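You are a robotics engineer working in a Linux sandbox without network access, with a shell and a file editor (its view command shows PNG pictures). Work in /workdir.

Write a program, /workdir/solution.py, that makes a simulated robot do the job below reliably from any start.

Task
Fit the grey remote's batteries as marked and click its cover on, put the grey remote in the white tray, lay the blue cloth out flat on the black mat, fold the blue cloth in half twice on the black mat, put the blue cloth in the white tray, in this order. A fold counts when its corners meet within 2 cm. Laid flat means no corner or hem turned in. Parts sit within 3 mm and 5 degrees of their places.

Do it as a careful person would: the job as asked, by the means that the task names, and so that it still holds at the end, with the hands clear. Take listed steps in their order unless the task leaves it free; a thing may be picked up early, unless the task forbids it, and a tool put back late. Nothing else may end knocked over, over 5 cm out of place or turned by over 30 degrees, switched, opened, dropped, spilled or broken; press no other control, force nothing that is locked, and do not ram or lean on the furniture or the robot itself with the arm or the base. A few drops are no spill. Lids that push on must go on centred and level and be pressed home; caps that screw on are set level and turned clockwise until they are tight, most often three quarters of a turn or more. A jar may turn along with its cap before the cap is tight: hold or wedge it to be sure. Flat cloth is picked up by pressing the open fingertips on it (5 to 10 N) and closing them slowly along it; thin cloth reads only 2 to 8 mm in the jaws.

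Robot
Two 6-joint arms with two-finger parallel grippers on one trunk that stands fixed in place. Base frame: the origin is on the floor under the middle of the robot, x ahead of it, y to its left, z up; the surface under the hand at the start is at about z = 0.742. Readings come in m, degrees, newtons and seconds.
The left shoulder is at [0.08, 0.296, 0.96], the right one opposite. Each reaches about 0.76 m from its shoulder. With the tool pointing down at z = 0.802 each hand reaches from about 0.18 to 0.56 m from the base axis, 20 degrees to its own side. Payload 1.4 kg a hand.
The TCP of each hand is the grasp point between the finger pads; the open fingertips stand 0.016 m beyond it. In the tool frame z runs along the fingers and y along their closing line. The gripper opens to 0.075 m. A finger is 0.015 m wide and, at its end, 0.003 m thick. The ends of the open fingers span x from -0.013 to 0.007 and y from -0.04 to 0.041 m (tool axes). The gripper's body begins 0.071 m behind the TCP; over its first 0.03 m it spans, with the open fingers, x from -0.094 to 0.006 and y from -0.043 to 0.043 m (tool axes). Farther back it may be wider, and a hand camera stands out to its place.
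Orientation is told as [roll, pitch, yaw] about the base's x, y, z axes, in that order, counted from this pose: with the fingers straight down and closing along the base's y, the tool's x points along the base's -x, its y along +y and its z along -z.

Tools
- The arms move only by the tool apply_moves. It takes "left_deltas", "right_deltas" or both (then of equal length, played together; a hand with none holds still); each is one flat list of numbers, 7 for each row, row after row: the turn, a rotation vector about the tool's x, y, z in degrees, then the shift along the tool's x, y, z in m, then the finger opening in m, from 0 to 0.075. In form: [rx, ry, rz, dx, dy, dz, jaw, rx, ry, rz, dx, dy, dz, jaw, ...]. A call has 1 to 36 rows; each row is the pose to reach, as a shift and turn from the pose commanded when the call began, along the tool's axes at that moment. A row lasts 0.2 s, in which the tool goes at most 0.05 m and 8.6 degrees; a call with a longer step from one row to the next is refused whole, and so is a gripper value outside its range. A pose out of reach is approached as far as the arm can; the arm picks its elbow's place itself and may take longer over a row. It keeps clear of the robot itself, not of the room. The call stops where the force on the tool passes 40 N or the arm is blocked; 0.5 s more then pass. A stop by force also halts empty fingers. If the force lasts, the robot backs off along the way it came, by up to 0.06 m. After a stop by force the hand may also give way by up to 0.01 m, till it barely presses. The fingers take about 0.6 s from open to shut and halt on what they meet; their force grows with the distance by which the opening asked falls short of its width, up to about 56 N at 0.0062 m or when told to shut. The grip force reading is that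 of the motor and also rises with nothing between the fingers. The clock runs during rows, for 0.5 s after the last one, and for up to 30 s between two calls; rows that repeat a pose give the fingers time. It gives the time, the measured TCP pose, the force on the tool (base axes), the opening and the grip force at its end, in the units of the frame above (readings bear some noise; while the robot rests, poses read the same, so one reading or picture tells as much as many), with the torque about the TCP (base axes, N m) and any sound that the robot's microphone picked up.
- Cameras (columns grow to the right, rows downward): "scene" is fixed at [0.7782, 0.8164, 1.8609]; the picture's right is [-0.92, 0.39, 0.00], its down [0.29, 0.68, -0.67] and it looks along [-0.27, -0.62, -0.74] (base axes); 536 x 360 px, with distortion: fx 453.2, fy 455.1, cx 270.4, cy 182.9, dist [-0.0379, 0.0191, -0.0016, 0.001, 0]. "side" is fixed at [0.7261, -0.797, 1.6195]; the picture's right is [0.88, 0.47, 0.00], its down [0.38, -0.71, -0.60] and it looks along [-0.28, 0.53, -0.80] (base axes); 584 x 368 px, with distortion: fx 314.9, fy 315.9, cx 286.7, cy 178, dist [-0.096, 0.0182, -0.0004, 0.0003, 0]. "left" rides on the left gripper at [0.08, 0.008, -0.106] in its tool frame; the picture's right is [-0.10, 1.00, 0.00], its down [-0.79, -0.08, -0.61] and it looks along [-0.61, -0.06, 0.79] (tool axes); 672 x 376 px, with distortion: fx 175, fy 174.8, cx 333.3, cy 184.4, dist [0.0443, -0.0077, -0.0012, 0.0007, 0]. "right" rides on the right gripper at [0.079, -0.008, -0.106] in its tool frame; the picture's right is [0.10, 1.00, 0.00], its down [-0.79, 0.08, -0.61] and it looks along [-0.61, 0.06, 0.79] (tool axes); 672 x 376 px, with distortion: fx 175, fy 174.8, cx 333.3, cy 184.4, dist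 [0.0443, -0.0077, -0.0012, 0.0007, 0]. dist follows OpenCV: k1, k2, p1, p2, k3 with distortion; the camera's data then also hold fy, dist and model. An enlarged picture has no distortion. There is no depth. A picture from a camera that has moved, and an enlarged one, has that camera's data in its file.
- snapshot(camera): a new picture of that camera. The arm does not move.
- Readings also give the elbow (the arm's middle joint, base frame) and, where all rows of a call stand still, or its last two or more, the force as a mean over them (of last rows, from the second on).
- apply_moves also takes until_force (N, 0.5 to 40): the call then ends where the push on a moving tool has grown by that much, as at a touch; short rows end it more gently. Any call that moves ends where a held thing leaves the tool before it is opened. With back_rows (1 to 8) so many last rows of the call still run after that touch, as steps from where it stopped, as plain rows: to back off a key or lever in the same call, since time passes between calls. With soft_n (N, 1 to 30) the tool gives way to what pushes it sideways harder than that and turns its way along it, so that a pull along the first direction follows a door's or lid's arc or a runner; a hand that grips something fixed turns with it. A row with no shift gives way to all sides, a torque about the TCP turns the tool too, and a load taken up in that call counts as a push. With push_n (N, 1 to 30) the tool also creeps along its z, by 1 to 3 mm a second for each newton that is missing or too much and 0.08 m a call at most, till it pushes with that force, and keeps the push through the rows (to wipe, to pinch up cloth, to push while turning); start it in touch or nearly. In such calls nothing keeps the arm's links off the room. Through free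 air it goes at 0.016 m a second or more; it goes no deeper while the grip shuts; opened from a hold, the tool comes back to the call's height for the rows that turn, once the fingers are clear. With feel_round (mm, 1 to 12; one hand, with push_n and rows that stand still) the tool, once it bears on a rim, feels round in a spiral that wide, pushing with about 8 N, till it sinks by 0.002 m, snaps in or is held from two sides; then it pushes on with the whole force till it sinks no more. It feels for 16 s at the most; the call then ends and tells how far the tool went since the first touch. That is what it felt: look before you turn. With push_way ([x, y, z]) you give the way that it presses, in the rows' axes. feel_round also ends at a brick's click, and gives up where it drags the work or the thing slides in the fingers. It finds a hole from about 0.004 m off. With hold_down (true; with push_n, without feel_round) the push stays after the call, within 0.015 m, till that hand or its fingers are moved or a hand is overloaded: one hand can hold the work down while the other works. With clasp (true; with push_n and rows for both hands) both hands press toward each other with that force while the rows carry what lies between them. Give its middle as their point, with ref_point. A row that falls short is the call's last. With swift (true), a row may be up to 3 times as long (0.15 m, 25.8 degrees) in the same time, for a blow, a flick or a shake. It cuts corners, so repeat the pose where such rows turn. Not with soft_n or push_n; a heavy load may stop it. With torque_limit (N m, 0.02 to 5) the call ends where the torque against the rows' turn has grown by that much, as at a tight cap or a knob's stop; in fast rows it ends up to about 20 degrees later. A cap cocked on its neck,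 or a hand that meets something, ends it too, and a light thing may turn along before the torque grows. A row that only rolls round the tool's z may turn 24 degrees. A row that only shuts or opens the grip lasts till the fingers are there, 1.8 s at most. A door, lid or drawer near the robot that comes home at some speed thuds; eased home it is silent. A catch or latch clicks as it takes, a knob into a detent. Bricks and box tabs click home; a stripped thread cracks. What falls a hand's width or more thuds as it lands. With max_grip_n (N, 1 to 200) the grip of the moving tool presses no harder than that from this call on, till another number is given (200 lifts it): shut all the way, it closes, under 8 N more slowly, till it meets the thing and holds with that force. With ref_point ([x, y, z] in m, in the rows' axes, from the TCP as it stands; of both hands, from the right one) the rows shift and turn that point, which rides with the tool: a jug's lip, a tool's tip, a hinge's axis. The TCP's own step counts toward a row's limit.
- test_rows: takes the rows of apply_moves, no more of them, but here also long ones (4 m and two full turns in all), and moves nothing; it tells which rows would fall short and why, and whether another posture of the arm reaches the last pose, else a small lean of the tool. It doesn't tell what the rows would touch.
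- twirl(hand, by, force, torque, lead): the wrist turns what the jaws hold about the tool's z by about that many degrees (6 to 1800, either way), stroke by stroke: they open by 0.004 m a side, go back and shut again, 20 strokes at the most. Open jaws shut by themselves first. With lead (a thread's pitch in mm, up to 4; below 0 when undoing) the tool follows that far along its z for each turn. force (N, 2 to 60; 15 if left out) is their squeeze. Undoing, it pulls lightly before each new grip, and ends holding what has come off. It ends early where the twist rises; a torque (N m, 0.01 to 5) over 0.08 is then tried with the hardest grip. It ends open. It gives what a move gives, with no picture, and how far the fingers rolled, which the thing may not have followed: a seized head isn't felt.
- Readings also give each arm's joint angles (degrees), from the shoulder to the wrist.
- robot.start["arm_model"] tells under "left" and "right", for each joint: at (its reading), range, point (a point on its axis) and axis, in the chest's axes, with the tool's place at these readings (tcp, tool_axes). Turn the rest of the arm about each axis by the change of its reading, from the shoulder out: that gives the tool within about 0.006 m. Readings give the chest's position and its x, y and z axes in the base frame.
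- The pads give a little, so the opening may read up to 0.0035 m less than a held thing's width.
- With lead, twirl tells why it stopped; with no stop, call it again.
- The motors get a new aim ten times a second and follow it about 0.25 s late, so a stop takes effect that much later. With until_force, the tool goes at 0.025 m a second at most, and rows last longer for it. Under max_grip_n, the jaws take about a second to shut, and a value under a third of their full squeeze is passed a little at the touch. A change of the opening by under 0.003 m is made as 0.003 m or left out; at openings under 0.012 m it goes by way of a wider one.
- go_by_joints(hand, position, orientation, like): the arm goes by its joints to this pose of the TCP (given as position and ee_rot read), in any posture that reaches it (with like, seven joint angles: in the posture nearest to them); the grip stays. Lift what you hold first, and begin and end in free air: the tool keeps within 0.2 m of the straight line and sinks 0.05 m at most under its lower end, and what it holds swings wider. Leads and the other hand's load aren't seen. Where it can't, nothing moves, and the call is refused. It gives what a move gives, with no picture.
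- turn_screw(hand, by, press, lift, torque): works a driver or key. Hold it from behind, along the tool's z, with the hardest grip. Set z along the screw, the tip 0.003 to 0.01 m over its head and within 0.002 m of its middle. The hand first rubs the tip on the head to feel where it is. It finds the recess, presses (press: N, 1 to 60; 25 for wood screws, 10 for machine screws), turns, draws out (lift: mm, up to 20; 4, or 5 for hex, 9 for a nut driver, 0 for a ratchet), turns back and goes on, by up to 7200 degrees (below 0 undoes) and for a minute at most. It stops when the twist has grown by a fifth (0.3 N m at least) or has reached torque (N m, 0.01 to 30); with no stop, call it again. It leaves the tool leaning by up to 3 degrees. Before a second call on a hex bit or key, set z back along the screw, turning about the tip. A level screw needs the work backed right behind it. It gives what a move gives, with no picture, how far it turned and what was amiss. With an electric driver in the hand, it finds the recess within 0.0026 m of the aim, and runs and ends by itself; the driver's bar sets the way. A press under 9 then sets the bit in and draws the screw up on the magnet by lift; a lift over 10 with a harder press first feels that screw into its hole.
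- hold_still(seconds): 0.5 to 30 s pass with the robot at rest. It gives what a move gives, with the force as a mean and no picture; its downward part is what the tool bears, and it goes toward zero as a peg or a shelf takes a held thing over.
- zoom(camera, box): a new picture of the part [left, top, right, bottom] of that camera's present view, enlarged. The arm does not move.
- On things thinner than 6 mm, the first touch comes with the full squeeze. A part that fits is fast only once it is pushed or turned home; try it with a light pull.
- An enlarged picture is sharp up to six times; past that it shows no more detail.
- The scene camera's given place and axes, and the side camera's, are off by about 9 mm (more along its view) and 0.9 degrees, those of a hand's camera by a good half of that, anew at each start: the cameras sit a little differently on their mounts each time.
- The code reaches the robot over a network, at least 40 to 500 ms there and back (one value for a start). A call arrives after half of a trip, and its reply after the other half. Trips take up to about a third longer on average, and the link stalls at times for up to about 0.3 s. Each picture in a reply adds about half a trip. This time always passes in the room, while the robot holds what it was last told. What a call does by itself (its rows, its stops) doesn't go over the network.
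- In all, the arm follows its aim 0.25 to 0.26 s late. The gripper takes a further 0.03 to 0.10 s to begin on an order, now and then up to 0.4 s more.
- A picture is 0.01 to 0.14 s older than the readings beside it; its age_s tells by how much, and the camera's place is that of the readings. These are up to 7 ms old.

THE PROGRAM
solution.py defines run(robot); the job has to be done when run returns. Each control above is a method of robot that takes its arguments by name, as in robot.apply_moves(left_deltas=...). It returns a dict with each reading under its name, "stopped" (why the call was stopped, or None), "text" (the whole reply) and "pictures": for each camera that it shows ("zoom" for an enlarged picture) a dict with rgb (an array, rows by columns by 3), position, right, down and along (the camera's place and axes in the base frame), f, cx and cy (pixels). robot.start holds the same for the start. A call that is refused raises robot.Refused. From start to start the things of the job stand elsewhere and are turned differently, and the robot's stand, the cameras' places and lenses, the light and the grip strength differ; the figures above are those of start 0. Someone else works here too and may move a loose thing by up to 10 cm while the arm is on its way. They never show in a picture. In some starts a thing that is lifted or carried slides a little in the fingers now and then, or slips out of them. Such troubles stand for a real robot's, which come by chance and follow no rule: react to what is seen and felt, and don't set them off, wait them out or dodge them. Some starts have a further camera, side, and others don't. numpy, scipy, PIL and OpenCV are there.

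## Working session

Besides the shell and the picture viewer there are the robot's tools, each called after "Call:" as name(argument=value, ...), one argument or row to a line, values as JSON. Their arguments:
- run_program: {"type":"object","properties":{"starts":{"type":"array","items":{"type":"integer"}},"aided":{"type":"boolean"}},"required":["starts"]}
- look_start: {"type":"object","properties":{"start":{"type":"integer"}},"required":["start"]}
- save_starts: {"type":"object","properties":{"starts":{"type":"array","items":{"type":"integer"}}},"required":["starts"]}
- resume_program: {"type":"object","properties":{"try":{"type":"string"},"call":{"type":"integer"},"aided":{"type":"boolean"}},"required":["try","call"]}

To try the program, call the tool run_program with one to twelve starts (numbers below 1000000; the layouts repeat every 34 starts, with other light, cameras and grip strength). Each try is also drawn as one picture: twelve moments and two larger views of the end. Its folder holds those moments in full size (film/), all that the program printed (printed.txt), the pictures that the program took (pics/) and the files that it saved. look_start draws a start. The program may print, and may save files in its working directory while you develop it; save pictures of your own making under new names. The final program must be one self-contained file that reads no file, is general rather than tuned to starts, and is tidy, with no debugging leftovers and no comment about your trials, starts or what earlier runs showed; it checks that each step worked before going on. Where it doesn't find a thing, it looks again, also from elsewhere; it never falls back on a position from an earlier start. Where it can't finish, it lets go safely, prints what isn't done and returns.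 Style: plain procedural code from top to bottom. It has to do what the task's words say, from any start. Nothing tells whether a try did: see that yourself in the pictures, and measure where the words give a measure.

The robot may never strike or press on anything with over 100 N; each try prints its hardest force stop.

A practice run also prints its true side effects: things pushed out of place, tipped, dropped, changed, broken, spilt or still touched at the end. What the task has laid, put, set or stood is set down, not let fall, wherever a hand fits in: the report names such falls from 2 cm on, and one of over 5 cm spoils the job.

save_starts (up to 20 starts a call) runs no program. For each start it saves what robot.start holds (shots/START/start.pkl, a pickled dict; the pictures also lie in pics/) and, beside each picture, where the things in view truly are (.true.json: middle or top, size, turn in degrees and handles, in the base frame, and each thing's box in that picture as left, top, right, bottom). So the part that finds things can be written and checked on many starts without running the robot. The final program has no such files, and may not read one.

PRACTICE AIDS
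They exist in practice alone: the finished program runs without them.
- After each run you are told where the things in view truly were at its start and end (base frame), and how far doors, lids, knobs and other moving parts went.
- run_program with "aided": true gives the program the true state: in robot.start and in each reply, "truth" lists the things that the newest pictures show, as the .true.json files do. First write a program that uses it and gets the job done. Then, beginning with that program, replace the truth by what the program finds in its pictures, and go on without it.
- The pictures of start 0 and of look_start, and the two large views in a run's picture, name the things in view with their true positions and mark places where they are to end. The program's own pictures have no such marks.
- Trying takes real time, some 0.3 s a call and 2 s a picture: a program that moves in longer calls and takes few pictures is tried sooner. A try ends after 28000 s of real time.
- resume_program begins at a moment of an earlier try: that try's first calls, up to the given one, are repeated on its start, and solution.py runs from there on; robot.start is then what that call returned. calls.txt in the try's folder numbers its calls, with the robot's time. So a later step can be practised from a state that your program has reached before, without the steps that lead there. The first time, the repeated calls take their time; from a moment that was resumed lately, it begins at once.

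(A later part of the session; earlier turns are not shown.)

```bash
cd /workdir; cat src/70_hold.py src/75_spread.py
```

```text
# ---------------------------------------------------------------- handling the cloth

OUTSIDE = 0.009  # to scoop up a hem, one fingertip comes down this far outside it and the other on the cloth
LAYER = 0.001  # the height that each further layer adds under a fingertip
LENGTH = 0.285  # the cloth hangs this far down from two hands that hold its hem


def tips_of(pose):
    return carry(pose, [0, 0, TIP])


def swung(pose, tilt):
    """A pose turned about its fingertips, so that they point along `tilt` by as many degrees more as it is long."""
    return shift(tips_of(pose)) @ twist(np.cross(tilt, Z)) @ shift(-tips_of(pose)) @ pose


def reaching(hand, pose, margin=2):
    """A pose swung outward as far as the arm's reach demands."""
    out = unit(at_height(tips_of(pose) - SHOULDER[hand], 0))
    enough = next((lean for lean in range(0, 121, 8) if room(hand, swung(pose, lean * out)) > margin), 0)
    options = (swung(pose, lean * out) for lean in range(max(enough - 7, 0), enough + 1))
    return next((option for option in options if room(hand, option) > margin), pose)


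def leaning(hand, point, yaw, tilt=np.zeros(3)):
    """The pose with the fingertips at a point, as near to this yaw and tilt as the arm can."""
    azimuth = heading(point - SHOULDER[hand])
    return reaching(hand, swung(by_tips(tool(point, azimuth + np.clip(wrap(yaw - azimuth), -100, 100))), tilt), 5)


def arms_apart(poses):
    return apart(*(np.vstack(balls(hand, joints_for(hand, pose))) for hand, pose in poses.items()))


def pinch_pose(hand, point, yaw):
    """The most upright pose of this yaw with both fingertips on the table about a point; None if there is none."""
    if abs(wrap(yaw - heading(point - SHOULDER[hand]))) < 110:
        for lean in sorted(range(-20, 55, 5), key=abs):
            pose = by_tips(tool(at_height(point, MAT_Z) + 0.007 * abs(np.sin(np.radians(lean))) * (Z + way(yaw)), yaw, lean))
            if reachable(hand, pose, 5):
                return pose
    return None


def scoop_at(corner, yaw, depth=0.031, opening=0.04, layers=1):
    """A way to take a corner: the fingers close along `inward`, on a line that passes `depth` behind its tip."""
    inward = way(yaw + 90) * np.copysign(1, way(yaw + 90) @ corner.inward)
    return SimpleNamespace(tip=corner.tip, behind=corner.inward, yaw=yaw, inward=inward, depth=depth, opening=opening, layers=layers)


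def scoop_pose(hand, points, scoop):
    through = scoop.tip + scoop.depth * scoop.behind
    ahead, aside = (points - through) @ scoop.inward, (points - through) @ way(scoop.yaw)
    hem = ahead[(np.abs(aside) < 0.009) & (ahead > -scoop.depth - 0.015)].min(initial=0)
    return pinch_pose(hand, through + (hem - OUTSIDE + scoop.opening / 2) * scoop.inward, scoop.yaw)


def check_holds(done):
    if min(gap(hand) for hand in S.holds) < 0.0008:
        raise Failed("the cloth slipped out of the fingers")
    if not done:
        raise Failed("an arm was stopped while it led the cloth")


def nip(hand, pose, opening, inward=np.zeros(3), layers=1):
    """Press the open fingertips on the table, close them slowly along it and lift what they have caught a little.

    The finger on the side `inward` pins the layers where it is, and the hand rolls so that the other one stays down
    on the table and takes them all along. Returns where the fingertips met, or None if they are empty."""
    def closed_to(jaw, up=0.0):
        roll = np.degrees(np.arctan(LAYER * (layers - 1) / max(jaw + 0.003, 0.025)))
        return reaching(hand, shift(inward * (opening - jaw) / 2 + up * Z) @ swung(pose, roll * inward))

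    glide(hand, closed_to(opening, 0.06), opening)
    go(hand, closed_to(opening, 0.012), step=0.012, pause=1)
    settle(hand, closed_to(opening, 0.012), 0.002, 2, 0.004)
    if np.linalg.norm((tips_of(now(hand)) - tips_of(pose))[:2]) > 0.012:
        raise Failed(f"the {hand} hand cannot get at the cloth")
    go(hand, closed_to(opening, -0.003), step=0.005, pause=1); peek(hand)
    press(hand, 8)
    push = bearing(hand, S.link[hand], 4.5 * inward - 8 * Z) - joints_for(hand, closed_to(opening)); drifts = []; origin = place(now(hand)) - place(closed_to(opening))
    for jaw in (*np.arange(opening - 0.006, 0.011, -0.006), 0.006, 0):
        play({hand: [joints_for(hand, closed_to(jaw)) + push]}, {hand: jaw}, max_grip_n=200); drifts.append(round((place(now(hand)) - origin - place(closed_to(gap(hand)))) @ inward * 1000))
    grip(hand, 0, max_grip_n=45); off = (place(now(hand)) - place(closed_to(0))) * 1000
    met = tips_of(now(hand))
    press(hand, 0)
    go(hand, closed_to(0, 0.012), step=0.006)
    resync(hand); peek(hand); DBG('  nip', hand, opening, 'gap', gap(hand), 'in %.0f up %.0f' % (off @ inward, off[2]), drifts)
    return met if gap(hand) > 0.0008 else None


def above(hand, pose, subject, height=0.075):
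    """A pose above a pinch from which the camera also sees the point `subject`."""
    backward = unit(at_height(pose[:3, 0], 0))
    return reaching(hand, shift(height * Z + max((subject - tips_of(pose)) @ backward - 0.012, 0) * backward) @ pose)


def look_at_corner(hand, pose, tip, inward, leeway, reach=0.05, jaw=None):
    """Look closely at a corner from above a pose. Returns its tip and the cloth's points about it."""
    rise(hand, MAT_Z + 0.07)
    travel(hand, above(hand, pose, tip), jaw, pause=1)
    points = blue_near(hand, tip, reach)
    found = tip_of(points[np.linalg.norm(points - tip, axis=1) < 0.05], tip, inward); PEEK[0] and mark(LAST[0], [tip, found])
    if np.linalg.norm(found - tip) > leeway:
        raise Failed("the cloth has moved")
    return found, points


def take(hand, cloth, scoop, leeway=0.035):
    """Scoop up a corner, after a close look at where it lies by now. Returns how wide a hem the fingers hold."""
    points = cloth.points
    for _ in range(3):
        pose = scoop_pose(hand, points, scoop)
        if pose is None:
            break
        scoop.tip, points = look_at_corner(hand, pose, scoop.tip, scoop.behind, leeway, 0.04 + scoop.depth, scoop.opening)
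        pose = scoop_pose(hand, points, scoop)
        met = None if pose is None else nip(hand, pose, scoop.opening, scoop.inward, scoop.layers)
        if met is not None:
            S.holds.append(hand)
            return (met - tips_of(pose)) @ scoop.inward + scoop.opening / 2 - OUTSIDE
        scoop.opening, scoop.depth, leeway = min(scoop.opening + 0.01, OPEN), scoop.depth + 0.004, 0.04
    raise Failed("the cloth could not be pinched")


def station(point, height, facing, span=0.0, roll=0.0):
    """Where the cloth is held up: across the way `facing`, with the hands `span` apart and their tips swung that way by `roll`."""
    return np.r_[at_height(point, MAT_Z + height), facing, span, roll]


def hold_poses(row, hands):
    """The poses of the holding hands at a station. Two hands lean away from each other when they are close."""
    middle, facing, span, roll = row[:3], *row[3:]
    poses = {}
    for hand in hands:
        across = SIDE[hand] * way(facing + 90) * (len(hands) - 1)
        yaw = facing + 90 * SIDE[hand] * (1 if len(hands) == 1 else -1)
        for less in np.arange(roll, -1, -4):
            poses[hand] = leaning(hand, middle + across * span / 2, yaw, less * way(facing) - across * np.interp(span, (0.12, 0.27), (42, 0)))
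            if reachable(hand, poses[hand], clear=0.019):
                break
    return poses


def start_leading(height, least_x=0.0):
    """Bring the holding hands into their carrying attitudes, at a height above where they stand."""
    tips = np.array([fingertips(hand) for hand in HANDS if hand in S.holds])
    facing = heading(tips[0] - tips[-1]) - 90 if len(tips) > 1 else heading(aim(S.holds[0])[:3, 1]) - 90 - 90 * SIDE[S.holds[0]]
    S.station = station(np.maximum(tips.mean(0), [least_x, -1, 0]), height, wrap(facing), 0.95 * np.linalg.norm(tips[0] - tips[-1]))
    done = follow(together({hand: swing(hand, pose, step=0.02) for hand, pose in hold_poses(S.station, S.holds).items()}))
    check_holds(done)


def lead(*stations, step=0.025, pause=0):
    """Lead the held cloth through stations."""
    paths, start = {hand: [] for hand in S.holds}, S.station
    for goal in stations:
        goal = np.r_[goal[:3], start[3] + wrap(goal[3] - start[3]), goal[4:]]
        count = int(np.linalg.norm((goal - start) * [1, 1, 1, 0.004, 1, 0.002]) / step) + 1
        for row in np.linspace(start, goal, count + 1)[1:]:
            for hand, pose in hold_poses(row, S.holds).items():
                paths[hand] += track(hand, [pose])
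        start = goal
    S.station = start
    check_holds(follow(paths, pause=pause))


def measured_span():
    return np.linalg.norm(tips_of(now("left")) - tips_of(now("right")))


def stretch():
    """Draw the hands apart till the cloth holds them back, and return the span at which it is just taut."""
    for span in np.arange(S.station[4] + 0.015, 0.43, 0.018):
        lead(np.r_[S.station[:4], span, 0], pause=1)
        if measured_span() < span - 0.012:
            break
    DBG('   span', round(measured_span(), 3))
    return measured_span() - 0.004


def let_go(backward=1):
    """Open the fingers a little and draw them off, away from the cloth, so that the hem unrolls."""
    back = -backward * way(S.station[3])
    ways = [hold_poses(np.r_[S.station[:3] + far * back + up * Z, S.station[3:5], part * S.station[5]], S.holds)
            for far, up, part in ((0.015, 0.012, 1), (0.02, 0.06, 0.5))]
    hands, S.holds = S.holds, []
    play({hand: [S.command[hand]] * 2 for hand in hands}, {hand: max(gap(hand) + 0.012, 0.016) for hand in hands})
    follow(together({hand: swing(hand, *(poses[hand] for poses in ways), step=0.012) for hand in hands}))


def give_up_holds():
    """After a mishap: lower what is still held onto the mat, let go and lift the hands clear."""
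    S.holds = [hand for hand in S.holds if gap(hand) > 0.0008]
    try:
        height = max([fingertips(hand)[2] - MAT_Z for hand in S.holds], default=0)
        if height > 0.04:
            for hand in set(HANDS) - set(S.holds):
                rise(hand, 0.9)
                park(hand)
            start_leading(height)
            lead(station(work_middle(), height, *S.station[3:5]), station(work_middle(), 0.03, *S.station[3:5]))
    except Failed as trouble:
        print(trouble)
    S.holds = []
    play({hand: [S.command[hand]] * 2 for hand in HANDS}, {hand: 0.04 for hand in HANDS})
    for hand in sorted(HANDS, key=lambda hand: -fingertips(hand)[2]):
        rise(hand, 0.8)


def splay(hand, pose):
    """Flatten the ridge that a pinch has left: press on either side of it and open the fingers."""
    glide_or_fail(hand, shift(0, 0, 0.05) @ pose, shift(0, 0, 0.015) @ pose, jaw=0.03, step=0.012, pause=1)
    glide_or_fail(hand, pose, step=0.005, pause=1)
    press(hand, 7)
    play({hand: [S.command[hand]] * 10}, {hand: np.linspace(0.03, OPEN, 10)})
    unpin(hand)


def slanted(hand, point, height, lean=45):
    """A pose in which the hand leans back toward its shoulder, out of the other one's way."""
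    out = heading(point - SHOULDER[hand])
    return leaning(hand, at_height(point, MAT_Z + height), out, lean * way(out))


def glide_or_fail(hand, *poses, **options):
    if not go(hand, *poses, **options):
        raise Failed(f"the {hand} hand was stopped on the cloth")


def pin(hand, point):
    """Hold the cloth down with the closed fingertips."""
    rise(hand, MAT_Z + 0.06)
    glide(hand, slanted(hand, point, 0.06), 0)
    glide_or_fail(hand, slanted(hand, point, 0.001), step=0.008, pause=1)
    if not press(hand, 10):
        press(hand, 7)


def unpin(hand, height=0.08):
    press(hand, 0)
    rise(hand, MAT_Z + height)


def stroking(hand, point, along, depth=0.003):
    """The pose in which the closed fingertips bear lightly on a point, broadside to the way `along`."""
    azimuth = heading(point - SHOULDER[hand])
    return leaning(hand, at_height(point, MAT_Z - depth), azimuth + wrap(heading(along) + 90 - azimuth, 180))


def touch_down(hand, pose):
    glide(hand, reaching(hand, shift(0, 0, 0.045) @ pose), 0)
    glide_or_fail(hand, shift(0, 0, 0.017) @ pose, step=0.012)
    glide_or_fail(hand, pose, step=0.005, pause=1)


def stroke(hand, start, end):
    """Draw the closed fingertips over the cloth, from one pose on the mat to another."""
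    touch_down(hand, start)
    glide_or_fail(hand, end, step=0.007)
    glide_or_fail(hand, shift(0, 0, 0.012) @ end, step=0.003)
    rise(hand, MAT_Z + 0.05)


def slide_top(hand, point, by):
    """Take the uppermost layer along under the closed fingertips."""
    touch_down(hand, stroking(hand, point, by, 0.007))
    goal = tips_of(now(hand)) + by
    for _ in range(5):
        rest_of_way = at_height(goal - tips_of(now(hand)), 0)
        if rest_of_way @ unit(by) < 0.0015:
            break
        glide_or_fail(hand, shift(rest_of_way + 0.003 * unit(by)) @ aim(hand), step=0.003, pause=1)
    DBG('  slid', hand, np.round(by[:2] * 1000), 'rest', np.round((goal - tips_of(now(hand)))[:2] * 1000))
    unpin(hand, 0.05); tc('slid')


def see_top(hand, corner, ways, reach):
    """Look at a corner whose hems run the two `ways`, the first away from the robot.

    Returns the uppermost layer's tip, and how far the layers below stick out beyond it against each way."""
    rise(hand, MAT_Z + 0.05)
    glide(hand, leaning(hand, at_height(corner + 0.055 * ways[0], MAT_Z + 0.05), heading(ways[0])), OPEN, pause=2)
    view = look_closely(hand, square(corner + 0.015 * ways.sum(0), 0.048))
    sides = ways, ways[::-1]
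    corner = sum(edge_near(view, corner + 0.03 * along, inward) - 0.03 * along for inward, along in sides) - corner
    tip = top_tip(view, corner, ways, reach); keep_top(view, corner, ways, tip)
    if tip is None:
        return corner, np.zeros(2)
    return tip, np.array([(tip - edge_near(view, corner + ((tip - corner) @ along + 0.007) * along, inward, 0.004)) @ inward for inward, along in sides])


def dress(hand, corner, ways, least, most, bound, reach=0.055):
    """Slide the upper layers of a corner till those below stick out by between `least` and `most` against each way.

    Layers that are hidden are taken to end at the point `bound`. Returns the uppermost tip, and how far those below stick out."""
    for slides_left in (3, 2, 1, 0):
        tip, inset = see_top(hand, corner, ways, reach)
        corner = tip - np.maximum(inset, 0) @ ways; seen = inset
        inset = np.where(inset < 0.0025, np.clip(ways @ (tip - bound), -0.03, 0), inset)
        miss = inset - np.add(least, most) / 2; DBG('  miss', hand, np.round(seen * 1000), np.round(inset * 1000))
        if (np.abs(miss) <= np.subtract(most, least) / 2).all() or not slides_left:
            break
        slide_top(hand, tip + np.where(miss < 0, 0.04, 0.024) @ ways, -np.clip(miss, -0.025, 0.025) @ ways)
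    rise(hand, MAT_Z + 0.09)
    return tip, inset


def iron(hand, point, out):
    """Hold the cloth down at a point with one fingertip, and stroke it along `out` with the other."""
    def opened_to(jaw, up=0.0):
        return reaching(hand, shift(out * jaw / 2 + up * Z) @ swung(pose, P.iron * out))

    pose = leaning(hand, at_height(point, MAT_Z), heading(point - SHOULDER[hand]) + wrap(heading(out) + 90 - heading(point - SHOULDER[hand]), 180))
    glide(hand, opened_to(0.015, 0.06), 0.015)
    glide_or_fail(hand, opened_to(0.015, 0.015), step=0.012, pause=1)
    glide_or_fail(hand, opened_to(0.015), step=0.005, pause=1)
    press(hand, 8)
    push = S.command[hand] - joints_for(hand, opened_to(0.015))
    jaws = np.linspace(0.015, OPEN, 13)
    play({hand: [joints_for(hand, opened_to(jaw)) + push for jaw in jaws]}, {hand: jaws})
    unpin(hand)

# ---------------------------------------------------------------- spreading the cloth

def work_middle():
    """Where the cloth is laid: on the mat, a little toward where both arms reach best."""
    return at_height(place(S.mat) + np.clip([0.48, -0.06, 0] - place(S.mat), [-0.035, -0.03, 0], [0.045, 0.03, 0]), MAT_Z)


def near_edge():
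    return work_middle() - CLOTH / 2 * X


def trail(hand, length):
    """Hang the cloth up from one hand, and lay this length of it across the mat, toward that hand's side."""
    side, height = SIDE[hand], max(length + 0.08, 0.34)
    start = np.array([min(work_middle()[0], 0.48), np.clip(S.mat[1, 3] + 0.015 - side * length / 2, -0.27, 0.25), 0])
    end = start + side * length * Y
    start_leading(0.06)
    lead(station(np.clip(S.station[:3], [0.42, -1, 0], [0.6, 1, 2]), height - 0.08, S.station[3]),
         station(start, height, -90 * side), step=0.035, pause=2); scene(start + 0.95 * Z, 0.3)
    lead(station(start, length + 0.05, -90 * side), station(end - side * 0.06 * Y, 0.08, -90 * side),
         station(end, 0.014, -90 * side, 0, 30), step=0.022)
    let_go()


def fetch_heap():
    """Grab the cloth in its midst wherever it lies, and bring it onto the mat."""
    cloth = find_heap()
    for _ in range(3):
        hand = "left" if cloth.middle[1] > -0.02 else "right"
        park(OTHER[hand])
        points = cloth.core[np.argsort(np.linalg.norm(cloth.core - SHOULDER[hand], axis=1))]
        poses = (pinch_pose(hand, point, heading(point - SHOULDER[hand])) for point in points[len(points) // 3::-25])
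        pose = first((pose for pose in poses if pose is not None), "the cloth is out of reach")
        rise(hand, 0.88)
        travel(hand, above(hand, pose, tips_of(pose), 0.13), 0.05, pause=1)
        before, cloth = cloth, footprint([look(name) for name in (*S.fixed, hand)])
        if cloth is None:
            break
        if np.linalg.norm(cloth.middle - before.middle) < 0.025:
            if nip(hand, pose, 0.05) is None:
                break
            S.holds.append(hand)
            return trail(hand, 0.17)
    raise Failed("the cloth could not be grabbed")


def doubt(corner):
    """How unlike one of the cloth's own corners, lying free, a corner of its outline is."""
    tray = np.abs(carry(inv(S.place["tray"]), corner.tip)[:2]) - THINGS["tray"].half
    return max(corner.angle - 100, 0) / 25 + max(corner.blunt - 0.005, 0) / 0.008 + S.dice.normal(0, 0.15) + 99 * (tray.max() < 0.025)


def scoops(hand, cloth, corner, yaws):
    """The scoops at a corner that the hand can do, with their poses and how far each is from the first yaw and from upright."""
    for yaw in yaws:
        scoop = scoop_at(corner, yaw)
        pose = scoop_pose(hand, cloth.points, scoop)
        if pose is not None:
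            yield scoop, pose, abs(yaw - yaws[0]) / 90 + (1 + pose[2, 2]) * 2


def draw_out(cloth):
    """Hang the cloth up by its sharpest corner and lay it down again, so that its folds fall open."""
    options = [(doubt(corner) - 8 * np.linalg.norm(corner.tip - cloth.middle) + strain / 2, hand, scoop)
               for corner in cloth.corners for hand in HANDS
               for scoop, _, strain in scoops(hand, cloth, corner, heading(corner.tip - SHOULDER[hand]) + np.array([0, 30, -30, 60, -60, 90, -90]))
               if way(scoop.yaw - 90 * SIDE[hand]) @ corner.inward > 0.5]
    if not options:
        return fetch_heap()
    _, hand, scoop = min(options, key=lambda option: option[0]); DBG('draw out', hand, [c.tip is scoop.tip for c in cloth.corners].index(True), round(scoop.yaw), round(_, 2))
    park(OTHER[hand])
    take(hand, cloth, scoop)
    trail(hand, 0.34)


def make_room(hand, pose, scoop, other_pose, other_scoop):
    """Where a hand that has pinched can wait, so that the other one gets at its corner, and the trouble of it; or None."""
    away = unit(at_height(tips_of(pose) - tips_of(other_pose), 0))
    short = max(0.24 - np.linalg.norm(tips_of(pose) - tips_of(other_pose)), 0)
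    others = other_pose, above(OTHER[hand], other_pose, other_scoop.tip)
    for lean, drawn in ((0, 0), (30, 0), (30, short)):
        wait = leaning(hand, tips_of(pose) + drawn * away + (0.012 + lean / 2500) * Z, scoop.yaw, -lean * away)
        if reachable(hand, wait) and all(arms_apart({hand: wait, OTHER[hand]: other}) > 0.045 for other in others):
            return lean / 150 + 4 * drawn + 9 * max(0.28 - tips_of(wait)[0], 0), hand, wait
    return None


def best_pair(cloth, stale):
    """A plan for taking the two corners that most likely end a hem, and its cost."""
    doubts = [doubt(corner) + 1.2 * any(np.linalg.norm((corner.tip - point)[:2]) < 0.06 for point in stale) for corner in cloth.corners]
    pairs = []
    for (left, a), (right, b) in permutations(zip(cloth.corners, doubts), 2):
        length, facing = np.linalg.norm(left.tip - right.tip), wrap(heading(left.tip - right.tip) - 90)
        beyond = ((cloth.points - left.tip) @ way(facing) > 0).mean()
        if 0.12 < length < 0.36 and abs(facing) < 110:
            pairs.append((a + b + min(max(0.29 - length, 0) / 0.07, 1) + max(length - 0.32, 0) / 0.02 + 3 * min(beyond, 1 - beyond)
                          + abs(facing) / 200 + (0.5 * (beyond > 0.5) if cloth.area > 0.8 else 0.3 * (beyond < 0.5)), left, right, facing))
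    best = SimpleNamespace(cost=4, scoops=None)
    for cost, left, right, facing in sorted(pairs, key=lambda pair: pair[0]):
        carried = station(np.maximum((left.tip + right.tip) / 2, [0.33, -1, 0]), 0.09, facing, max(np.linalg.norm(left.tip - right.tip) - 0.04, 0.2))
        if cost > best.cost or not arms_apart(hold_poses(carried, HANDS)) > 0.035:
            continue
        ways = [list(scoops(hand, cloth, corner, facing - SIDE[hand] * np.array([90, 70, 110, 45, 20, 0, -25])))
                for hand, corner in zip(HANDS, (left, right))]
        for (a, pose_a, strain_a), (b, pose_b, strain_b) in sorted(product(*ways), key=lambda both: both[0][2] + both[1][2]):
            total = cost + (strain_a + strain_b) / 2
            if total > best.cost:
                break
            for trouble, hand, wait in filter(None, (make_room("left", pose_a, a, pose_b, b), make_room("right", pose_b, b, pose_a, a))):
                if total + trouble < best.cost:
                    best = SimpleNamespace(cost=total + trouble, scoops={"left": a, "right": b}, first=hand, wait=wait)
    return best if best.scoops else None


def hang_up(point):
    """Lift the cloth that both hands hold clear of the mat, and return the span at which it is taut."""
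    start_leading(0.09, 0.33)
    lead(station(point, LENGTH + 0.05, 0, S.station[4]))
    return stretch()


def lay_down(span, toward):
    """Lay the hanging cloth out, with the hands going toward the robot (1) or away from it (-1). Returns where they let go."""
    end = work_middle() - toward * (CLOTH / 2 - 0.018) * X
    lead(station(end + toward * 0.345 * X, LENGTH + 0.05, 0, span), pause=1)
    lead(*(station(end + toward * along * X, height, 0, span, roll * (toward > 0)) for along, height, roll in
           ((0.345, LENGTH + 0.013, 0), (0.3, 0.25, 0), (0.2, 0.24, 0), (0.12, 0.18, 0), (0.04, 0.06, 0), (0, 0.008, 0))), step=0.018, pause=1)
    points, S.laid_toward = [fingertips(hand) for hand in HANDS], toward
    let_go(toward)
    return points


def lay_out(cloth, pair):
    """Hang the cloth up from both hands and lay it down, on that side of them on which it lay."""
    left, right = (pair.scoops[hand].tip for hand in HANDS)
    toward = 1 if np.cross(right - left, cloth.middle - left)[2] > 0 else -1
    park(OTHER[pair.first])
    take(pair.first, cloth, pair.scoops[pair.first])
    check_holds(follow({pair.first: swing(pair.first, pair.wait, step=0.015)}))
    try:
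        take(OTHER[pair.first], cloth, pair.scoops[OTHER[pair.first]], 0.045)
    except Failed as trouble:
        if cloth.area > 0.7:
            raise
        print(f"{trouble}; drawing the cloth out with one hand"); DBG('MISHAP', trouble)
        rise(OTHER[pair.first], 0.9)
        park(OTHER[pair.first])
        trail(pair.first, 0.34)
        return []
    span = hang_up(work_middle()); DBG('   toward', toward)
    return lay_down(span, toward)


def smooth(corner, middle):
    """Stroke a curled corner outward with one hand, while the other one holds the cloth down."""
    out = unit(at_height(corner - middle, 0))
    hand = "left" if out[1] > 0 else "right"
    start = stroking(hand, corner - 0.06 * out, out)
    end = leaning(hand, tips_of(start) + 0.055 * out, heading(-start[:3, 0]))
    pins = (corner - back * out for back in np.arange(0.13, 0.34, 0.02))
    point = next((point for point in pins if arms_apart({hand: start, OTHER[hand]: slanted(OTHER[hand], point, 0)}) > 0.05), None)
    if point is None or not (reachable(hand, start) and reachable(hand, end) and reachable(OTHER[hand], slanted(OTHER[hand], point, 0), clear=0.015)):
        return DBG('  cannot smooth', corner)
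    park(OTHER[hand])
    rise(hand, MAT_Z + 0.07)
    travel(hand, reaching(hand, shift(0, 0, 0.07) @ start), 0)
    pin(OTHER[hand], point)
    stroke(hand, start, end)
    unpin(OTHER[hand]); tc('smoothed')


def spread_further(cloth):
    """One move toward a flat cloth. Where two hands have gained nothing for a while, it is drawn out anew by one."""
    memo, outspread = S.spreading, cloth and cloth.area > 0.88
    if outspread:
        corners, short, stray = flaws(cloth)
        S.slack = min(S.slack + 0.001, 0.016)
        curl = np.maximum(short - 0.008, 0).sum()
        if stray < 0.03 and 0 < curl < memo.curl - 0.004:
            memo.curl = curl
            for corner in corners[short > 0.008]:
                smooth(corner, cloth.middle)
            return
    memo.curl = 1
    memo.stalls, memo.area = (0, cloth.area) if cloth and cloth.area > memo.area + 0.04 else (memo.stalls + 1, memo.area)
    patience = 8 if memo.area > 0.9 else 4 if memo.area > 0.8 else 2
    pair = cloth and memo.stalls < patience and best_pair(cloth, [] if outspread and memo.stalls % 3 < 2 else memo.stale)
    if pair:
        DBG('pair', round(pair.cost, 2), pair.first, [([c.tip is s.tip for c in cloth.corners].index(True), round(s.yaw)) for s in pair.scoops.values()], 'stalls', memo.stalls)
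        memo.stale = lay_out(cloth, pair)
        return
    forget_spreading()
    if cloth:
        draw_out(cloth)
    else:
        fetch_heap()


def forget_spreading():
    S.spreading = SimpleNamespace(stale=[], area=0, stalls=0, curl=1)
```

```bash
cd /workdir; cat src/80_cloth.py src/90_run.py dev/full.py dev/cl.py dev/p.py dev/dbg.py
```

```text
# ---------------------------------------------------------------- folding and stowing the cloth

def near_corners(cloth):
    """The cloth's near left and near right corner, and the way across the edge between them, into the cloth."""
    left, right = four_corners(cloth)[1][:2]
    inward = np.cross(Z, unit(right - left))
    return [SimpleNamespace(tip=tip, inward=unit(inward + unit(other - tip))) for tip, other in ((left, right), (right, left))], inward


def pinch_midline(hand, near, far, facing):
    """Pinch up a ridge at the middle of a side hem. What the hem lacks in length lies in wrinkles at the end that was laid last."""
    ahead, inward = way(facing), way(facing - 90 * SIDE[hand])
    travel(hand, leaning(hand, at_height((near + far) / 2, MAT_Z + 0.075), heading(inward)), OPEN, pause=2)
    view = look(hand)
    near, far = edge_near(view, near + 0.03 * inward, ahead), edge_near(view, far + 0.03 * inward, -ahead)
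    lacking = max(CLOTH - np.linalg.norm(far - near), 0)
    middle = edge_near(view, (near + far) / 2 - 0.03 * inward - 0.4 * lacking * S.laid_toward * ahead, inward); mark(view, [near, far, middle]); DBG('  lacking', round(lacking * 1000), S.laid_toward)
    pose = pinch_pose(hand, middle + 0.013 * inward, heading(inward))
    if pose is None or nip(hand, pose, 0.04) is None:
        raise Failed("the cloth could not be pinched")
    S.holds.append(hand)


def fold_once(cloth):
    """Lift the cloth by its midline, so that it hangs doubled, and lay it down with the hems trailing toward the robot."""
    corners = flaws(cloth)[0]
    facing = heading(corners[0] + corners[3] - corners[1] - corners[2]) - 90
    pinch_midline("left", corners[0], corners[3], facing)
    pinch_midline("right", corners[1], corners[2], facing); tc('taken')
    left, right = (fingertips(hand) for hand in HANDS)
    span = np.linalg.norm(left - right)
    S.station = station((left + right) / 2, 0.012, heading(left - right) - 90, span)
    hems = work_middle()
    hems[0] = max(S.mat[0, 3] - 0.17, 0.335)
    lead(S.station + [0, 0, 0.16, 0, 0, 0], station(hems - 0.045 * X, 0.17, 0, span), step=0.018, pause=2); tc('hung')
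    lead(*(station(hems + along * X, height, 0, span) for along, height in
           ((-0.045, 0.148), (-0.015, 0.118), (0.03, 0.11), (0.08, 0.08), (0.12, 0.03), (0.135, 0.01))), step=0.014, pause=1); tc('placed')
    let_go(-1); tc('off')


def square_up(cloth):
    """Bring the corners of the once folded cloth together, the lower left one sticking out a little so that a finger gets hold of it.

    Returns both corners, the ways of the hems from the right one, and how far along these the left one is to come to lie."""
    def under(corner, fold):
        return corner + (2 * (fold - corner) @ ahead - CLOTH) * ahead

    corners = flaws(cloth)[0]
    across = unit(corners[1] - corners[0])
    ahead = np.cross(Z, across)
    ways = np.array([ahead, across])
    park("right")
    tip, inset = dress("left", corners[0], ways, (-0.005, 0.0045), (0.008, 0.0115), under(corners[0], corners[3]))
    left, bound = tip - np.maximum(inset, 0) @ ways, under(corners[1], corners[2])
    bound -= max((bound - left) @ across - CLOTH - 0.004, 0) * across
    park("left")
    ways = np.array([ahead, -across])
    tip, other = dress("right", corners[1], ways, (-0.008, -0.01), (0.009, 0.009), bound)
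    if max(np.linalg.norm(inset), np.linalg.norm(other)) > 0.017:
        raise Failed("the corners of the first fold do not meet")
    return left, tip - np.maximum(other, 0) @ ways, ways, (np.abs(other) - inset) / 2


def left_behind(point, half):
    """Whether a layer still lies about a point from which the right hand has lifted the cloth."""
    steps = np.linspace(-half, half, 11)
    grid = point + box_corners(steps, steps, [0])
    views = [look_closely(name, square(point, 0.05)) for name in (*S.fixed, "right")]; mark(views[-1], [point])
    maps = blue_maps(views, grid); DBG('  behind', np.round((maps > BLUE).mean(1), 2), np.round(np.isfinite(maps).mean(1), 2)); tc('lifted')
    return (~(maps < BLUE).any(0) & (maps > BLUE).any(0)).mean() > 0.3


def fold_again(cloth):
    """Scoop up both layers by the near left corner and turn the left half over like a page."""
    left, right, ways, wanted = square_up(cloth)
    target, inward, across = right + wanted @ ways, ways[0], -ways[1]
    scoop = scoop_at(SimpleNamespace(tip=left, inward=unit(inward + across)), heading(inward), P.d2, P.o2, 2)
    hem = take("right", cloth, scoop, 0.025); tc('taken')
    start, facing = fingertips("right"), heading(-across)

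    def spot(ahead, back):
        return target + ahead * inward - back * across

    def stroke_toward(ahead):
        out = unit(spot(ahead, 0) - anchor)
        stroke("right", *(hold_poses(station(point, -0.002, facing, 0, 35), ["right"])["right"]
                          for point in (anchor + 0.062 * out, spot(ahead, 0) + 0.02 * out))); tc('stroked'); scene(spot(.07, .07), .12)

    anchor, end = spot(0.055, 0.115), spot((start - scoop.tip) @ inward + P.x2, hem + P.k2); DBG('  hem', round(hem, 3), 'left', np.round(scoop.tip * 1000), 'right', np.round(target * 1000), 'end', np.round(end * 1000))
    S.station = station(start, 0.012, facing)
    arc = [station(start + (end - start) * (1 - np.cos(np.radians(angle))) / 2, 0.014 + 0.1 * np.sin(np.radians(angle)), facing, 0,
                   np.interp(angle, (0, 80, 130, 180), (0, 80, 80, 52))) for angle in np.linspace(0, 180, 15)]
    lead(*arc[1:6], step=0.02, pause=1)
    if left_behind(scoop.tip + 0.025 * scoop.behind, 0.015):
        lead(*arc[4::-1], step=0.02)
        let_go(); tc('back')
        raise Failed("a layer stayed behind")
    lead(*arc[6:], step=0.02, pause=1); tc('placed'); scene(spot(.07, .07), .12)

    # The flap's far end lags behind, so the left hand sweeps it over: part of the way first, then it holds the flap while the right one lets go.
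    sweep = [slanted("left", spot(*at), height, 40) for *at, height in
             ((0.06, 0.16, 0.1), (0.06, 0.16, 0.04), *np.linspace((0.075, 0.12, 0.017), (0.15, 0, 0.017), 9))]
    sweep = list(takewhile(lambda pose: reachable("left", pose, 1.5, 0.01), sweep)); DBG('  apart', [round(arms_apart({'left': p, 'right': aim('right')}) * 1000) for p in sweep])
    part = list(takewhile(lambda pose: arms_apart({"left": pose, "right": aim("right")}) > P.apart, sweep))
    if len(part) < 3:
        raise Failed("the left hand cannot get at the flap")
    travel("left", part[0], 0.04)
    go("left", *part[1:], step=0.015); tc('swept'); scene(spot(.07, .07), .12)
    pin("left", anchor); tc('pinned')
    let_go(); tc('off')
    stroke_toward(0.035)
    park("right"); scene(spot(.07, .07), .12)
    press("left", 0)
    go("left", slanted("left", anchor, 0.017), step=0.006)
    go("left", *sweep[2:], jaw=0.03, step=0.015); scene(spot(.07, .07), .12)
    pin("left", anchor)
    stroke_toward(0.14)
    stroke_toward(0.008)
    unpin("left")
    park("left")
    dress("right", right, ways, wanted - 0.007, wanted + 0.007, right, 0.035)


def astride(points, tip, inward):
    """The point farthest behind a corner's tip about which the open fingers come down on either side of the cloth."""
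    across = np.cross(Z, inward)
    for depth in np.arange(P.depth, 0.013, -0.002):
        lane = (points[np.abs((points - tip) @ inward - depth) < 0.008] - tip) @ across
        if len(lane) and np.ptp(lane) < OPEN - 0.008:
            return tip + depth * inward + (lane.min() + lane.max()) / 2 * across
    raise Failed("the corners do not lie together")


def stow_cloth(cloth):
    """Pinch the folded cloth's four corners all at once, hang it up by them and lay it into the tray beside the remote."""
    def held(point, height, lean=0):
        return leaning("right", at_height(point, MAT_Z + height), diagonal, lean * way(diagonal))

    scene(cloth.middle, .12); park("left")
    (_, corner), inward = near_corners(cloth)
    diagonal = heading(corner.inward)
    tip, points = look_at_corner("right", held(corner.tip + 0.024 * corner.inward, 0), corner.tip, corner.inward, 0.02, 0.07, OPEN)
    pose = pinch_pose("right", astride(points, tip, corner.inward), diagonal)
    if pose is None or nip("right", pose, OPEN) is None:
        raise Failed("the folded cloth could not be pinched")
    S.holds = ["right"]
    start = fingertips("right"); tc('taken')
    depth = (start - tip) @ corner.inward; DBG('  depth', round(depth * 1000))
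    check_holds(go("right", held(start + 0.02 * corner.inward, 0.05), held(start + 0.045 * corner.inward, 0.09), step=0.015, pause=1))
    if left_behind(tip + 0.018 * corner.inward, 0.008):
        check_holds(go("right", held(start + 0.02 * corner.inward, 0.05), held(start, 0.012), step=0.012, pause=1))
        raise Failed("a layer stayed behind")
    check_holds(go("right", held(cloth.middle, 0.24), step=0.02)); scene(at_height(cloth.middle, .87))
    length = CLOTH / np.sqrt(2) - depth
    for _ in range(3):
        tray = S.place["tray"]
        diagonal = 45 + wrap(yaw_of(tray), 180)
        end = carry(tray, [-0.033 * np.sign(carry(inv(tray), place(S.place["remote"]))[0]), 0, 0]) - (length - depth) / 2 * way(diagonal) + 0.006 * Y
        check_holds(follow({"right": swing("right", held(end + length * way(diagonal), 0.24))}, pause=2))
        if not tray_has_moved():
            break
    check_holds(go("right", held(end + length * way(diagonal), length + 0.01), held(end + 0.04 * way(diagonal), 0.075, 15),
                   held(end, 0.014), step=0.012, pause=1)); tc('placed')
    S.holds = []
    grip("right", 0.03, pause=2)
    glide_or_fail("right", held(end, 0.06), step=0.012); tc('off')
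    splay("right", held(end + 0.026 * way(diagonal), -0.001)); tc('splayed')
    scene(end + .03 * way(diagonal), .08)
    rise("right", MAT_Z + 0.07)
    tip = look_at_corner("right", held(end, 0), end - depth * way(diagonal), way(diagonal), 0.05, 0.07, 0.015)[0]
    iron("right", tip + 0.068 * way(diagonal), -way(diagonal)); tc('ironed')
    overlook_tray(S.place["tray"]); scene(end + .08 * way(diagonal), .14)
    cloth = footprint(look_over(-1)); DBG('  in tray', cloth and np.round(np.abs(carry(inv(S.place["tray"]), cloth.rim)[:, :2]).max(0) * 1000), cloth and round(cloth.area, 2))
    if cloth is None or (np.abs(carry(inv(S.place["tray"]), cloth.rim)[:, :2]) > np.add(THINGS["tray"].half, 0.004)).any():
        raise Failed("the cloth does not lie in the tray")


# ---------------------------------------------------------------- the job

def do_cloth():
    """Spread, fold and stow the cloth. Its outline tells after each move how far the job has really come."""
    S.slack, S.dice, S.wary, S.laid_toward = 0.009, np.random.default_rng(0), 0, 0
    forget_spreading()
    folds, repeats, upset = -1, 0, False
    for _ in range(P.n):
        try:
            if upset:
                upset = False
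                give_up_holds()
            cloth, before = survey(), folds; tc('  now')
            folds = next((times for times in (folds + 1, folds) if 0 <= times <= 2 and is_folded(cloth, times)), -1)
            repeats = repeats + 1 if folds == before >= 0 else 0
            PEEK[0] = folds >= 0; folds != before and save_state('fold%d_%d' % (folds, S.robot.calls))
            if folds < 0 and S.reading['t'] > P.T or S.reading['t'] > P.T + 450: break
            if folds < 0 or repeats > 2:
                folds = -1
                spread_further(cloth)
            else:
                forget_spreading()
                (fold_once, fold_again, stow_cloth)[folds](cloth)
                if folds == 2:
                    return
        except MISHAPS as trouble:
            print(f"{trouble}; trying again"); DBG('MISHAP', trouble if isinstance(trouble, Failed) else traceback.format_exc())
            upset = True
    raise Failed("too many mishaps")


def look_round():
    get_bearings(); save_state('cal')
    S.table = table_cells(look_over())


def run(robot):
    begin(robot)
    S.place, S.marks, S.aside, S.filled, S.fallen, S.load, S.holds = {}, {}, {}, [], set(), None, []
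    to_do = ["fit the batteries", "click the cover on", "put the remote in the tray", "spread, fold and stow the cloth"]
    try:
        attempt(look_round)
        attempt(read_slots)
        for slot in (1, -1):
            attempt(fit_part, "battery", slot)
        to_do.pop(0)
        attempt(fit_part, "cover", 0)
        to_do.pop(0)
        attempt(stow_remote); PEEK[0] = False; save_state('stowed')
        to_do.pop(0)
        do_cloth(); save_state('end')
        print("done")
    except MISHAPS as trouble:
        print(f"{trouble}; not done: {', '.join(to_do)}"); DBG('GIVING UP', traceback.format_exc())
        for let_go_safely in (recover, give_up_holds):
            try:
                let_go_safely()
            except MISHAPS as trouble:
                print(trouble)
_run=run
@guard
def run(robot):
    _run(Spy(robot))
# cloth only; the small parts stay where they are
@guard
def run(robot):
    begin(Spy(robot));S.place,S.filled,S.load,S.holds,S.fallen={},[],None,[],set()
    get_bearings();S.table=table_cells(look_over());PEEK[0]=False
    t=find_tray();S.place['remote']=t@shift(.103,0,0);save_state('stowed')
    do_cloth();save_state('end')
P=SimpleNamespace(d2=.035,o2=.04,k2=.011,x2=.004,apart=.01,n=22,iron=3,T=1150,depth=.034)
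if 'start' in os.getcwd():
    P.depth=(.034,.017)[start_number()%2]
# ---- development helpers
import pickle, time, os, sys, traceback
np.set_printoptions(precision=4,suppress=True,linewidth=170)
T0=time.time()
def DBG(*a):
    with open('log.txt','a') as f: print('[%5.0f|%4.0f]'%(S.reading['t'],time.time()-T0),*a,file=f)
def save_state(name):
    pickle.dump({k:v for k,v in S.__dict__.items() if k not in('robot',)},open(name+'.pkl','wb'))
    DBG('STATE',name,'call',S.robot.calls)
class Spy:
    def __init__(s,robot,calls=0): s.r=robot;s.calls=calls;s.start=robot.start;s.Refused=robot.Refused;s.last=robot.start;s.truth={}; s.keep(robot.start)
    def keep(s,r):
        for n in {t['name'] for t in r.get('truth',[])}: s.truth[n]=[t for t in r['truth'] if t['name']==n]
    def __getattr__(s,n):
        def f(**k):
            s.calls+=1;r=getattr(s.r,n)(**k);s.last=r;s.keep(r)
            if n not in('snapshot','zoom','test_rows'):
                ex=[l for l in r['text'].split('\n') if not l.startswith(('t:','left_','right_','chest','left joints','right joints','stops so far'))]
                tag=' '.join(ex)
                for a,b in(('would meet the other arm','MEET'),('held thing left','left tool'),('was blocked','blocked')):
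                    if a in tag and 'leant' not in tag: tag=b
                if ex and tag!=s.__dict__.get('tag'): DBG('   >>',s.calls,tag)
                if tag=='blocked' or 'passed its limit' in tag: DBG('   STOP',' '.join(ex)[:200],[(r[h+'_position'],r[h+'_contact_force'],r[h+'_ft_torque'],r[h+'_joint angles'],np.round(S.goal[h])) for h in HANDS])
                s.tag=tag
            return r
        return f
def load_state(robot,path,calls):
    S.__dict__.update(pickle.load(open(path,'rb')));S.robot=Spy(robot,calls)
def truth(name): return S.robot.truth.get(name)
def show(h,tag=''):
    a,n=aim(h),now(h);r=S.reading
    DBG(tag,h,'p',place(n),'err',np.round((place(n)-place(a))*1000,1),np.round(twist_of(n@inv(a)),1),'F',r[h+'_contact_force'],'gap',gap(h),r[h+'_finger_force'],'q',np.round(S.motor[h]))
def keep(view,name):
    pickle.dump(view,open(name+'.view','wb'));cv2.imwrite(name+'.png',view.rgb[...,::-1]);return view
def guard(f):
    def run(robot):
        try: f(robot)
        except Exception: DBG(traceback.format_exc())
    return run
def W(p):
    m=truth('black mat')[0]['top']; return carry(S.mat@turn(2,wrap(-yaw_of(S.mat),90)+yaw_of(S.mat))@shift(-np.array(m)),p)
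def tcorners(): return W(np.array(truth('blue cloth')[0]['own_corners']))
def tcloth(tag=''):
    c=truth('blue cloth')[0];DBG(tag,'cloth',np.round(tcorners(),3).tolist(),'open',c['lies_open'],'top',c['top_z'])
def shot(name,cam,centre,half=0.22):
    v=look_closely(cam,np.array(centre)+box_corners(*[(-half*.7,half*.7)]*3));return keep(v,name)
def overlay(view,things,name=None):
    im=view.rgb[...,::-1].copy()
    for pose,pieces in things:
        for piece in pieces:
            for p in silhouette(view,pose,piece,4)[1]:
                if np.isfinite(p).all(): cv2.circle(im,tuple(np.round(p).astype(int).tolist()),0,(0,255,255),-1)
    if name: cv2.imwrite(name+'.png',im)
    return im
NK=[0]
def keep_fit(view,things):
    NK[0]+=1;overlay(view,[(p,THINGS[n].pieces) for p,n in things],'f%02d'%NK[0])
    pickle.dump((SimpleNamespace(**{k:v for k,v in view.__dict__.items() if k!='shades'}),things),open('f%02d.view'%NK[0],'wb'))
def tparts():
    look('scene');r=truth('grey remote')[0];R=shift(r['centre'])@turn(2,r['yaw']+180)@shift(0,0,-.011)
    DBG('TRUE',[(n[:3],np.round(carry(inv(R),t['centre'])*1000).tolist(),round(wrap(t['yaw']-r['yaw']+180)),t['tilt']) for n in('red battery','battery cover') for t in truth(n) or []])
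def save_state(name):
    pickle.dump({k:v for k,v in S.__dict__.items() if k not in('robot','views')},open(name+'.pkl','wb'))
    DBG('STATE',name,'call',S.robot.calls)
def rec(tag,goal):
    h=S.load.hand;DBG('  ',tag,np.round(place(inv(S.place['remote']@shift(place(goal)))@now(h)@S.load.held)*1000,1),S.reading[h+'_contact_force'])
def tparts():
    if not S.robot.truth: return
    look('scene');r=truth('grey remote')[0];R=shift(r['centre'])@turn(2,r['yaw']+180)@shift(0,0,-.011)
    DBG('TRUE',[(n[:3],np.round(carry(inv(R),t['centre'])*1000).tolist(),round(wrap(t['yaw']-r['yaw']+180)),t['tilt']) for n in('red battery','battery cover') for t in truth(n) or []])
NP=[0]
def pic(im,kind):
    NP[0]+=1;cv2.imwrite('%s%03d.png'%(kind,NP[0]),im);return NP[0]
def mark(view,points):
    im=view.rgb[...,::-1].copy()
    for p,c in zip(points,((0,255,255),(0,0,255),(0,255,0),(255,0,255))):
        if p is not None and np.isfinite(project(view,np.array([p]))).all(): cv2.circle(im,tuple(np.round(project(view,np.array([p]))[0]).astype(int).tolist()),4,c,-1)
    pic(im,'m')
PEEK=[True]
def peek(hand):
    if PEEK[0]: mark(look_closely(hand,carry(now(hand),box_corners((-0.035,0.035),(-0.04,0.04),(TIP,)))),carry(now(hand),box_corners((0,),(-gap(hand)/2,gap(hand)/2),(TIP,))))
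def draw_survey(cloth,views):
    m=place(S.mat) if cloth is None or np.abs(cloth.middle-place(S.mat))[:2].max()<.2 else cloth.middle
    c=.0014;st=np.arange(.27,-.27,-c);g=np.stack(np.broadcast_arrays(m[0]+st[:,None],m[1]+st[None],MAT_Z+.002),-1)
    tops=[np.stack([sample(v.rgb[...,k].astype(np.float32),project(v,g)) for k in(2,1,0)],-1) for v in views]
    im=np.nan_to_num(tops[[v.name for v in views].index('scene')]).astype(np.uint8)
    px=lambda p:(int(round((m[1]+.27-p[1])/c)),int(round((m[0]+.27-p[0])/c)))
    t=truth('blue cloth')
    if t:
        for p in tcorners(): cv2.circle(im,px(p),5,(0,0,255),1)
    if cloth:
        for p in cloth.rim[::2]: cv2.circle(im,px(p),0,(255,255,255),-1)
        for k,v in enumerate(cloth.corners): cv2.circle(im,px(v.tip),2,(0,255,255),-1);cv2.putText(im,str(k),px(v.tip-.02*v.inward+[-.005,.005,0]),0,.45,(0,255,255),1)
        cv2.putText(im,'%.2f'%cloth.area+(' (%.2f)'%t[0]['lies_open'] if t else ''),(5,im.shape[0]-8),0,.6,(255,255,255),1)
    n=pic(im,'s');pickle.dump((cloth,tcorners() if t else None,t,S.mat,[SimpleNamespace(**{k:v for k,v in w.__dict__.items() if k!='shades'}) for w in views]),open('s%03d.sv'%n,'wb'))
    if cloth: DBG('SURVEY',n,'area %.2f'%cloth.area,[(k,round(v.angle),round(v.blunt*1000)) for k,v in enumerate(cloth.corners)])
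def tc(tag):
    if not S.robot.truth: return
    look('scene');p=tcorners();c=truth('blue cloth')[0]
    DBG(tag,np.round(p*1000-[0,0,742]).astype(int).tolist(),'open',c['lies_open'],'top',round(c['top_z']*1000-742),'d',sorted(round(np.linalg.norm(p[i]-p[j])*1000) for i in range(4) for j in range(i)))
def old_state(robot,path,calls):
    load_state(robot,path,calls);S.tint={n:np.ones(3,np.float32) for n in S.lens};S.heard=[];S.holds=[]
    for n in S.lens: learn_tint(look(n))
    S.table=within(S.mat,.3,.5)
LAST=[]
def scene(c,h=.16):
    if PEEK[0]: pic(shot('x','scene',c,h).rgb[...,::-1],'m')
def start_number(): return int(os.getcwd().split('start')[-1])
def bench(robot,run='086'):
    S.__dict__.update(pickle.load(open('/workdir/runs/%s_start%d/stowed.pkl'%(run,start_number()),'rb')));S.robot=Spy(robot,0)
    S.link={};note(robot.start);S.wary=0;S.grazed=False;S.fallen=set();S.unsure=set(HANDS);S.holds=[];S.dice=np.random.default_rng(0);S.slack=.02
    S.jaw={h:min(gap(h),OPEN) for h in HANDS};S.goal={h:S.link[h].copy() for h in HANDS};S.command={h:S.motor[h].copy() for h in HANDS}
    forget_spreading()
def keep_top(view,corner,ways,tip):
    t=None
    if S.robot.truth:
        look('scene');t=tcorners()
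        DBG('   top',None if tip is None else np.round(np.dot(ways,tip-corner)*1000),'true',[np.round(np.r_[np.dot(ways,p-corner),p[2]-MAT_Z]*1000).astype(int).tolist() for p in t if np.linalg.norm(p-corner)<.08])
    mark(view,[corner+.003*Z,None,tip]);n='h%03d'%NP[0]
    pickle.dump(SimpleNamespace(**{k:v for k,v in view.__dict__.items() if k!='shades'}),open(n+'.view','wb'));pickle.dump((t,corner,ways),open(n+'.tc','wb'))
```

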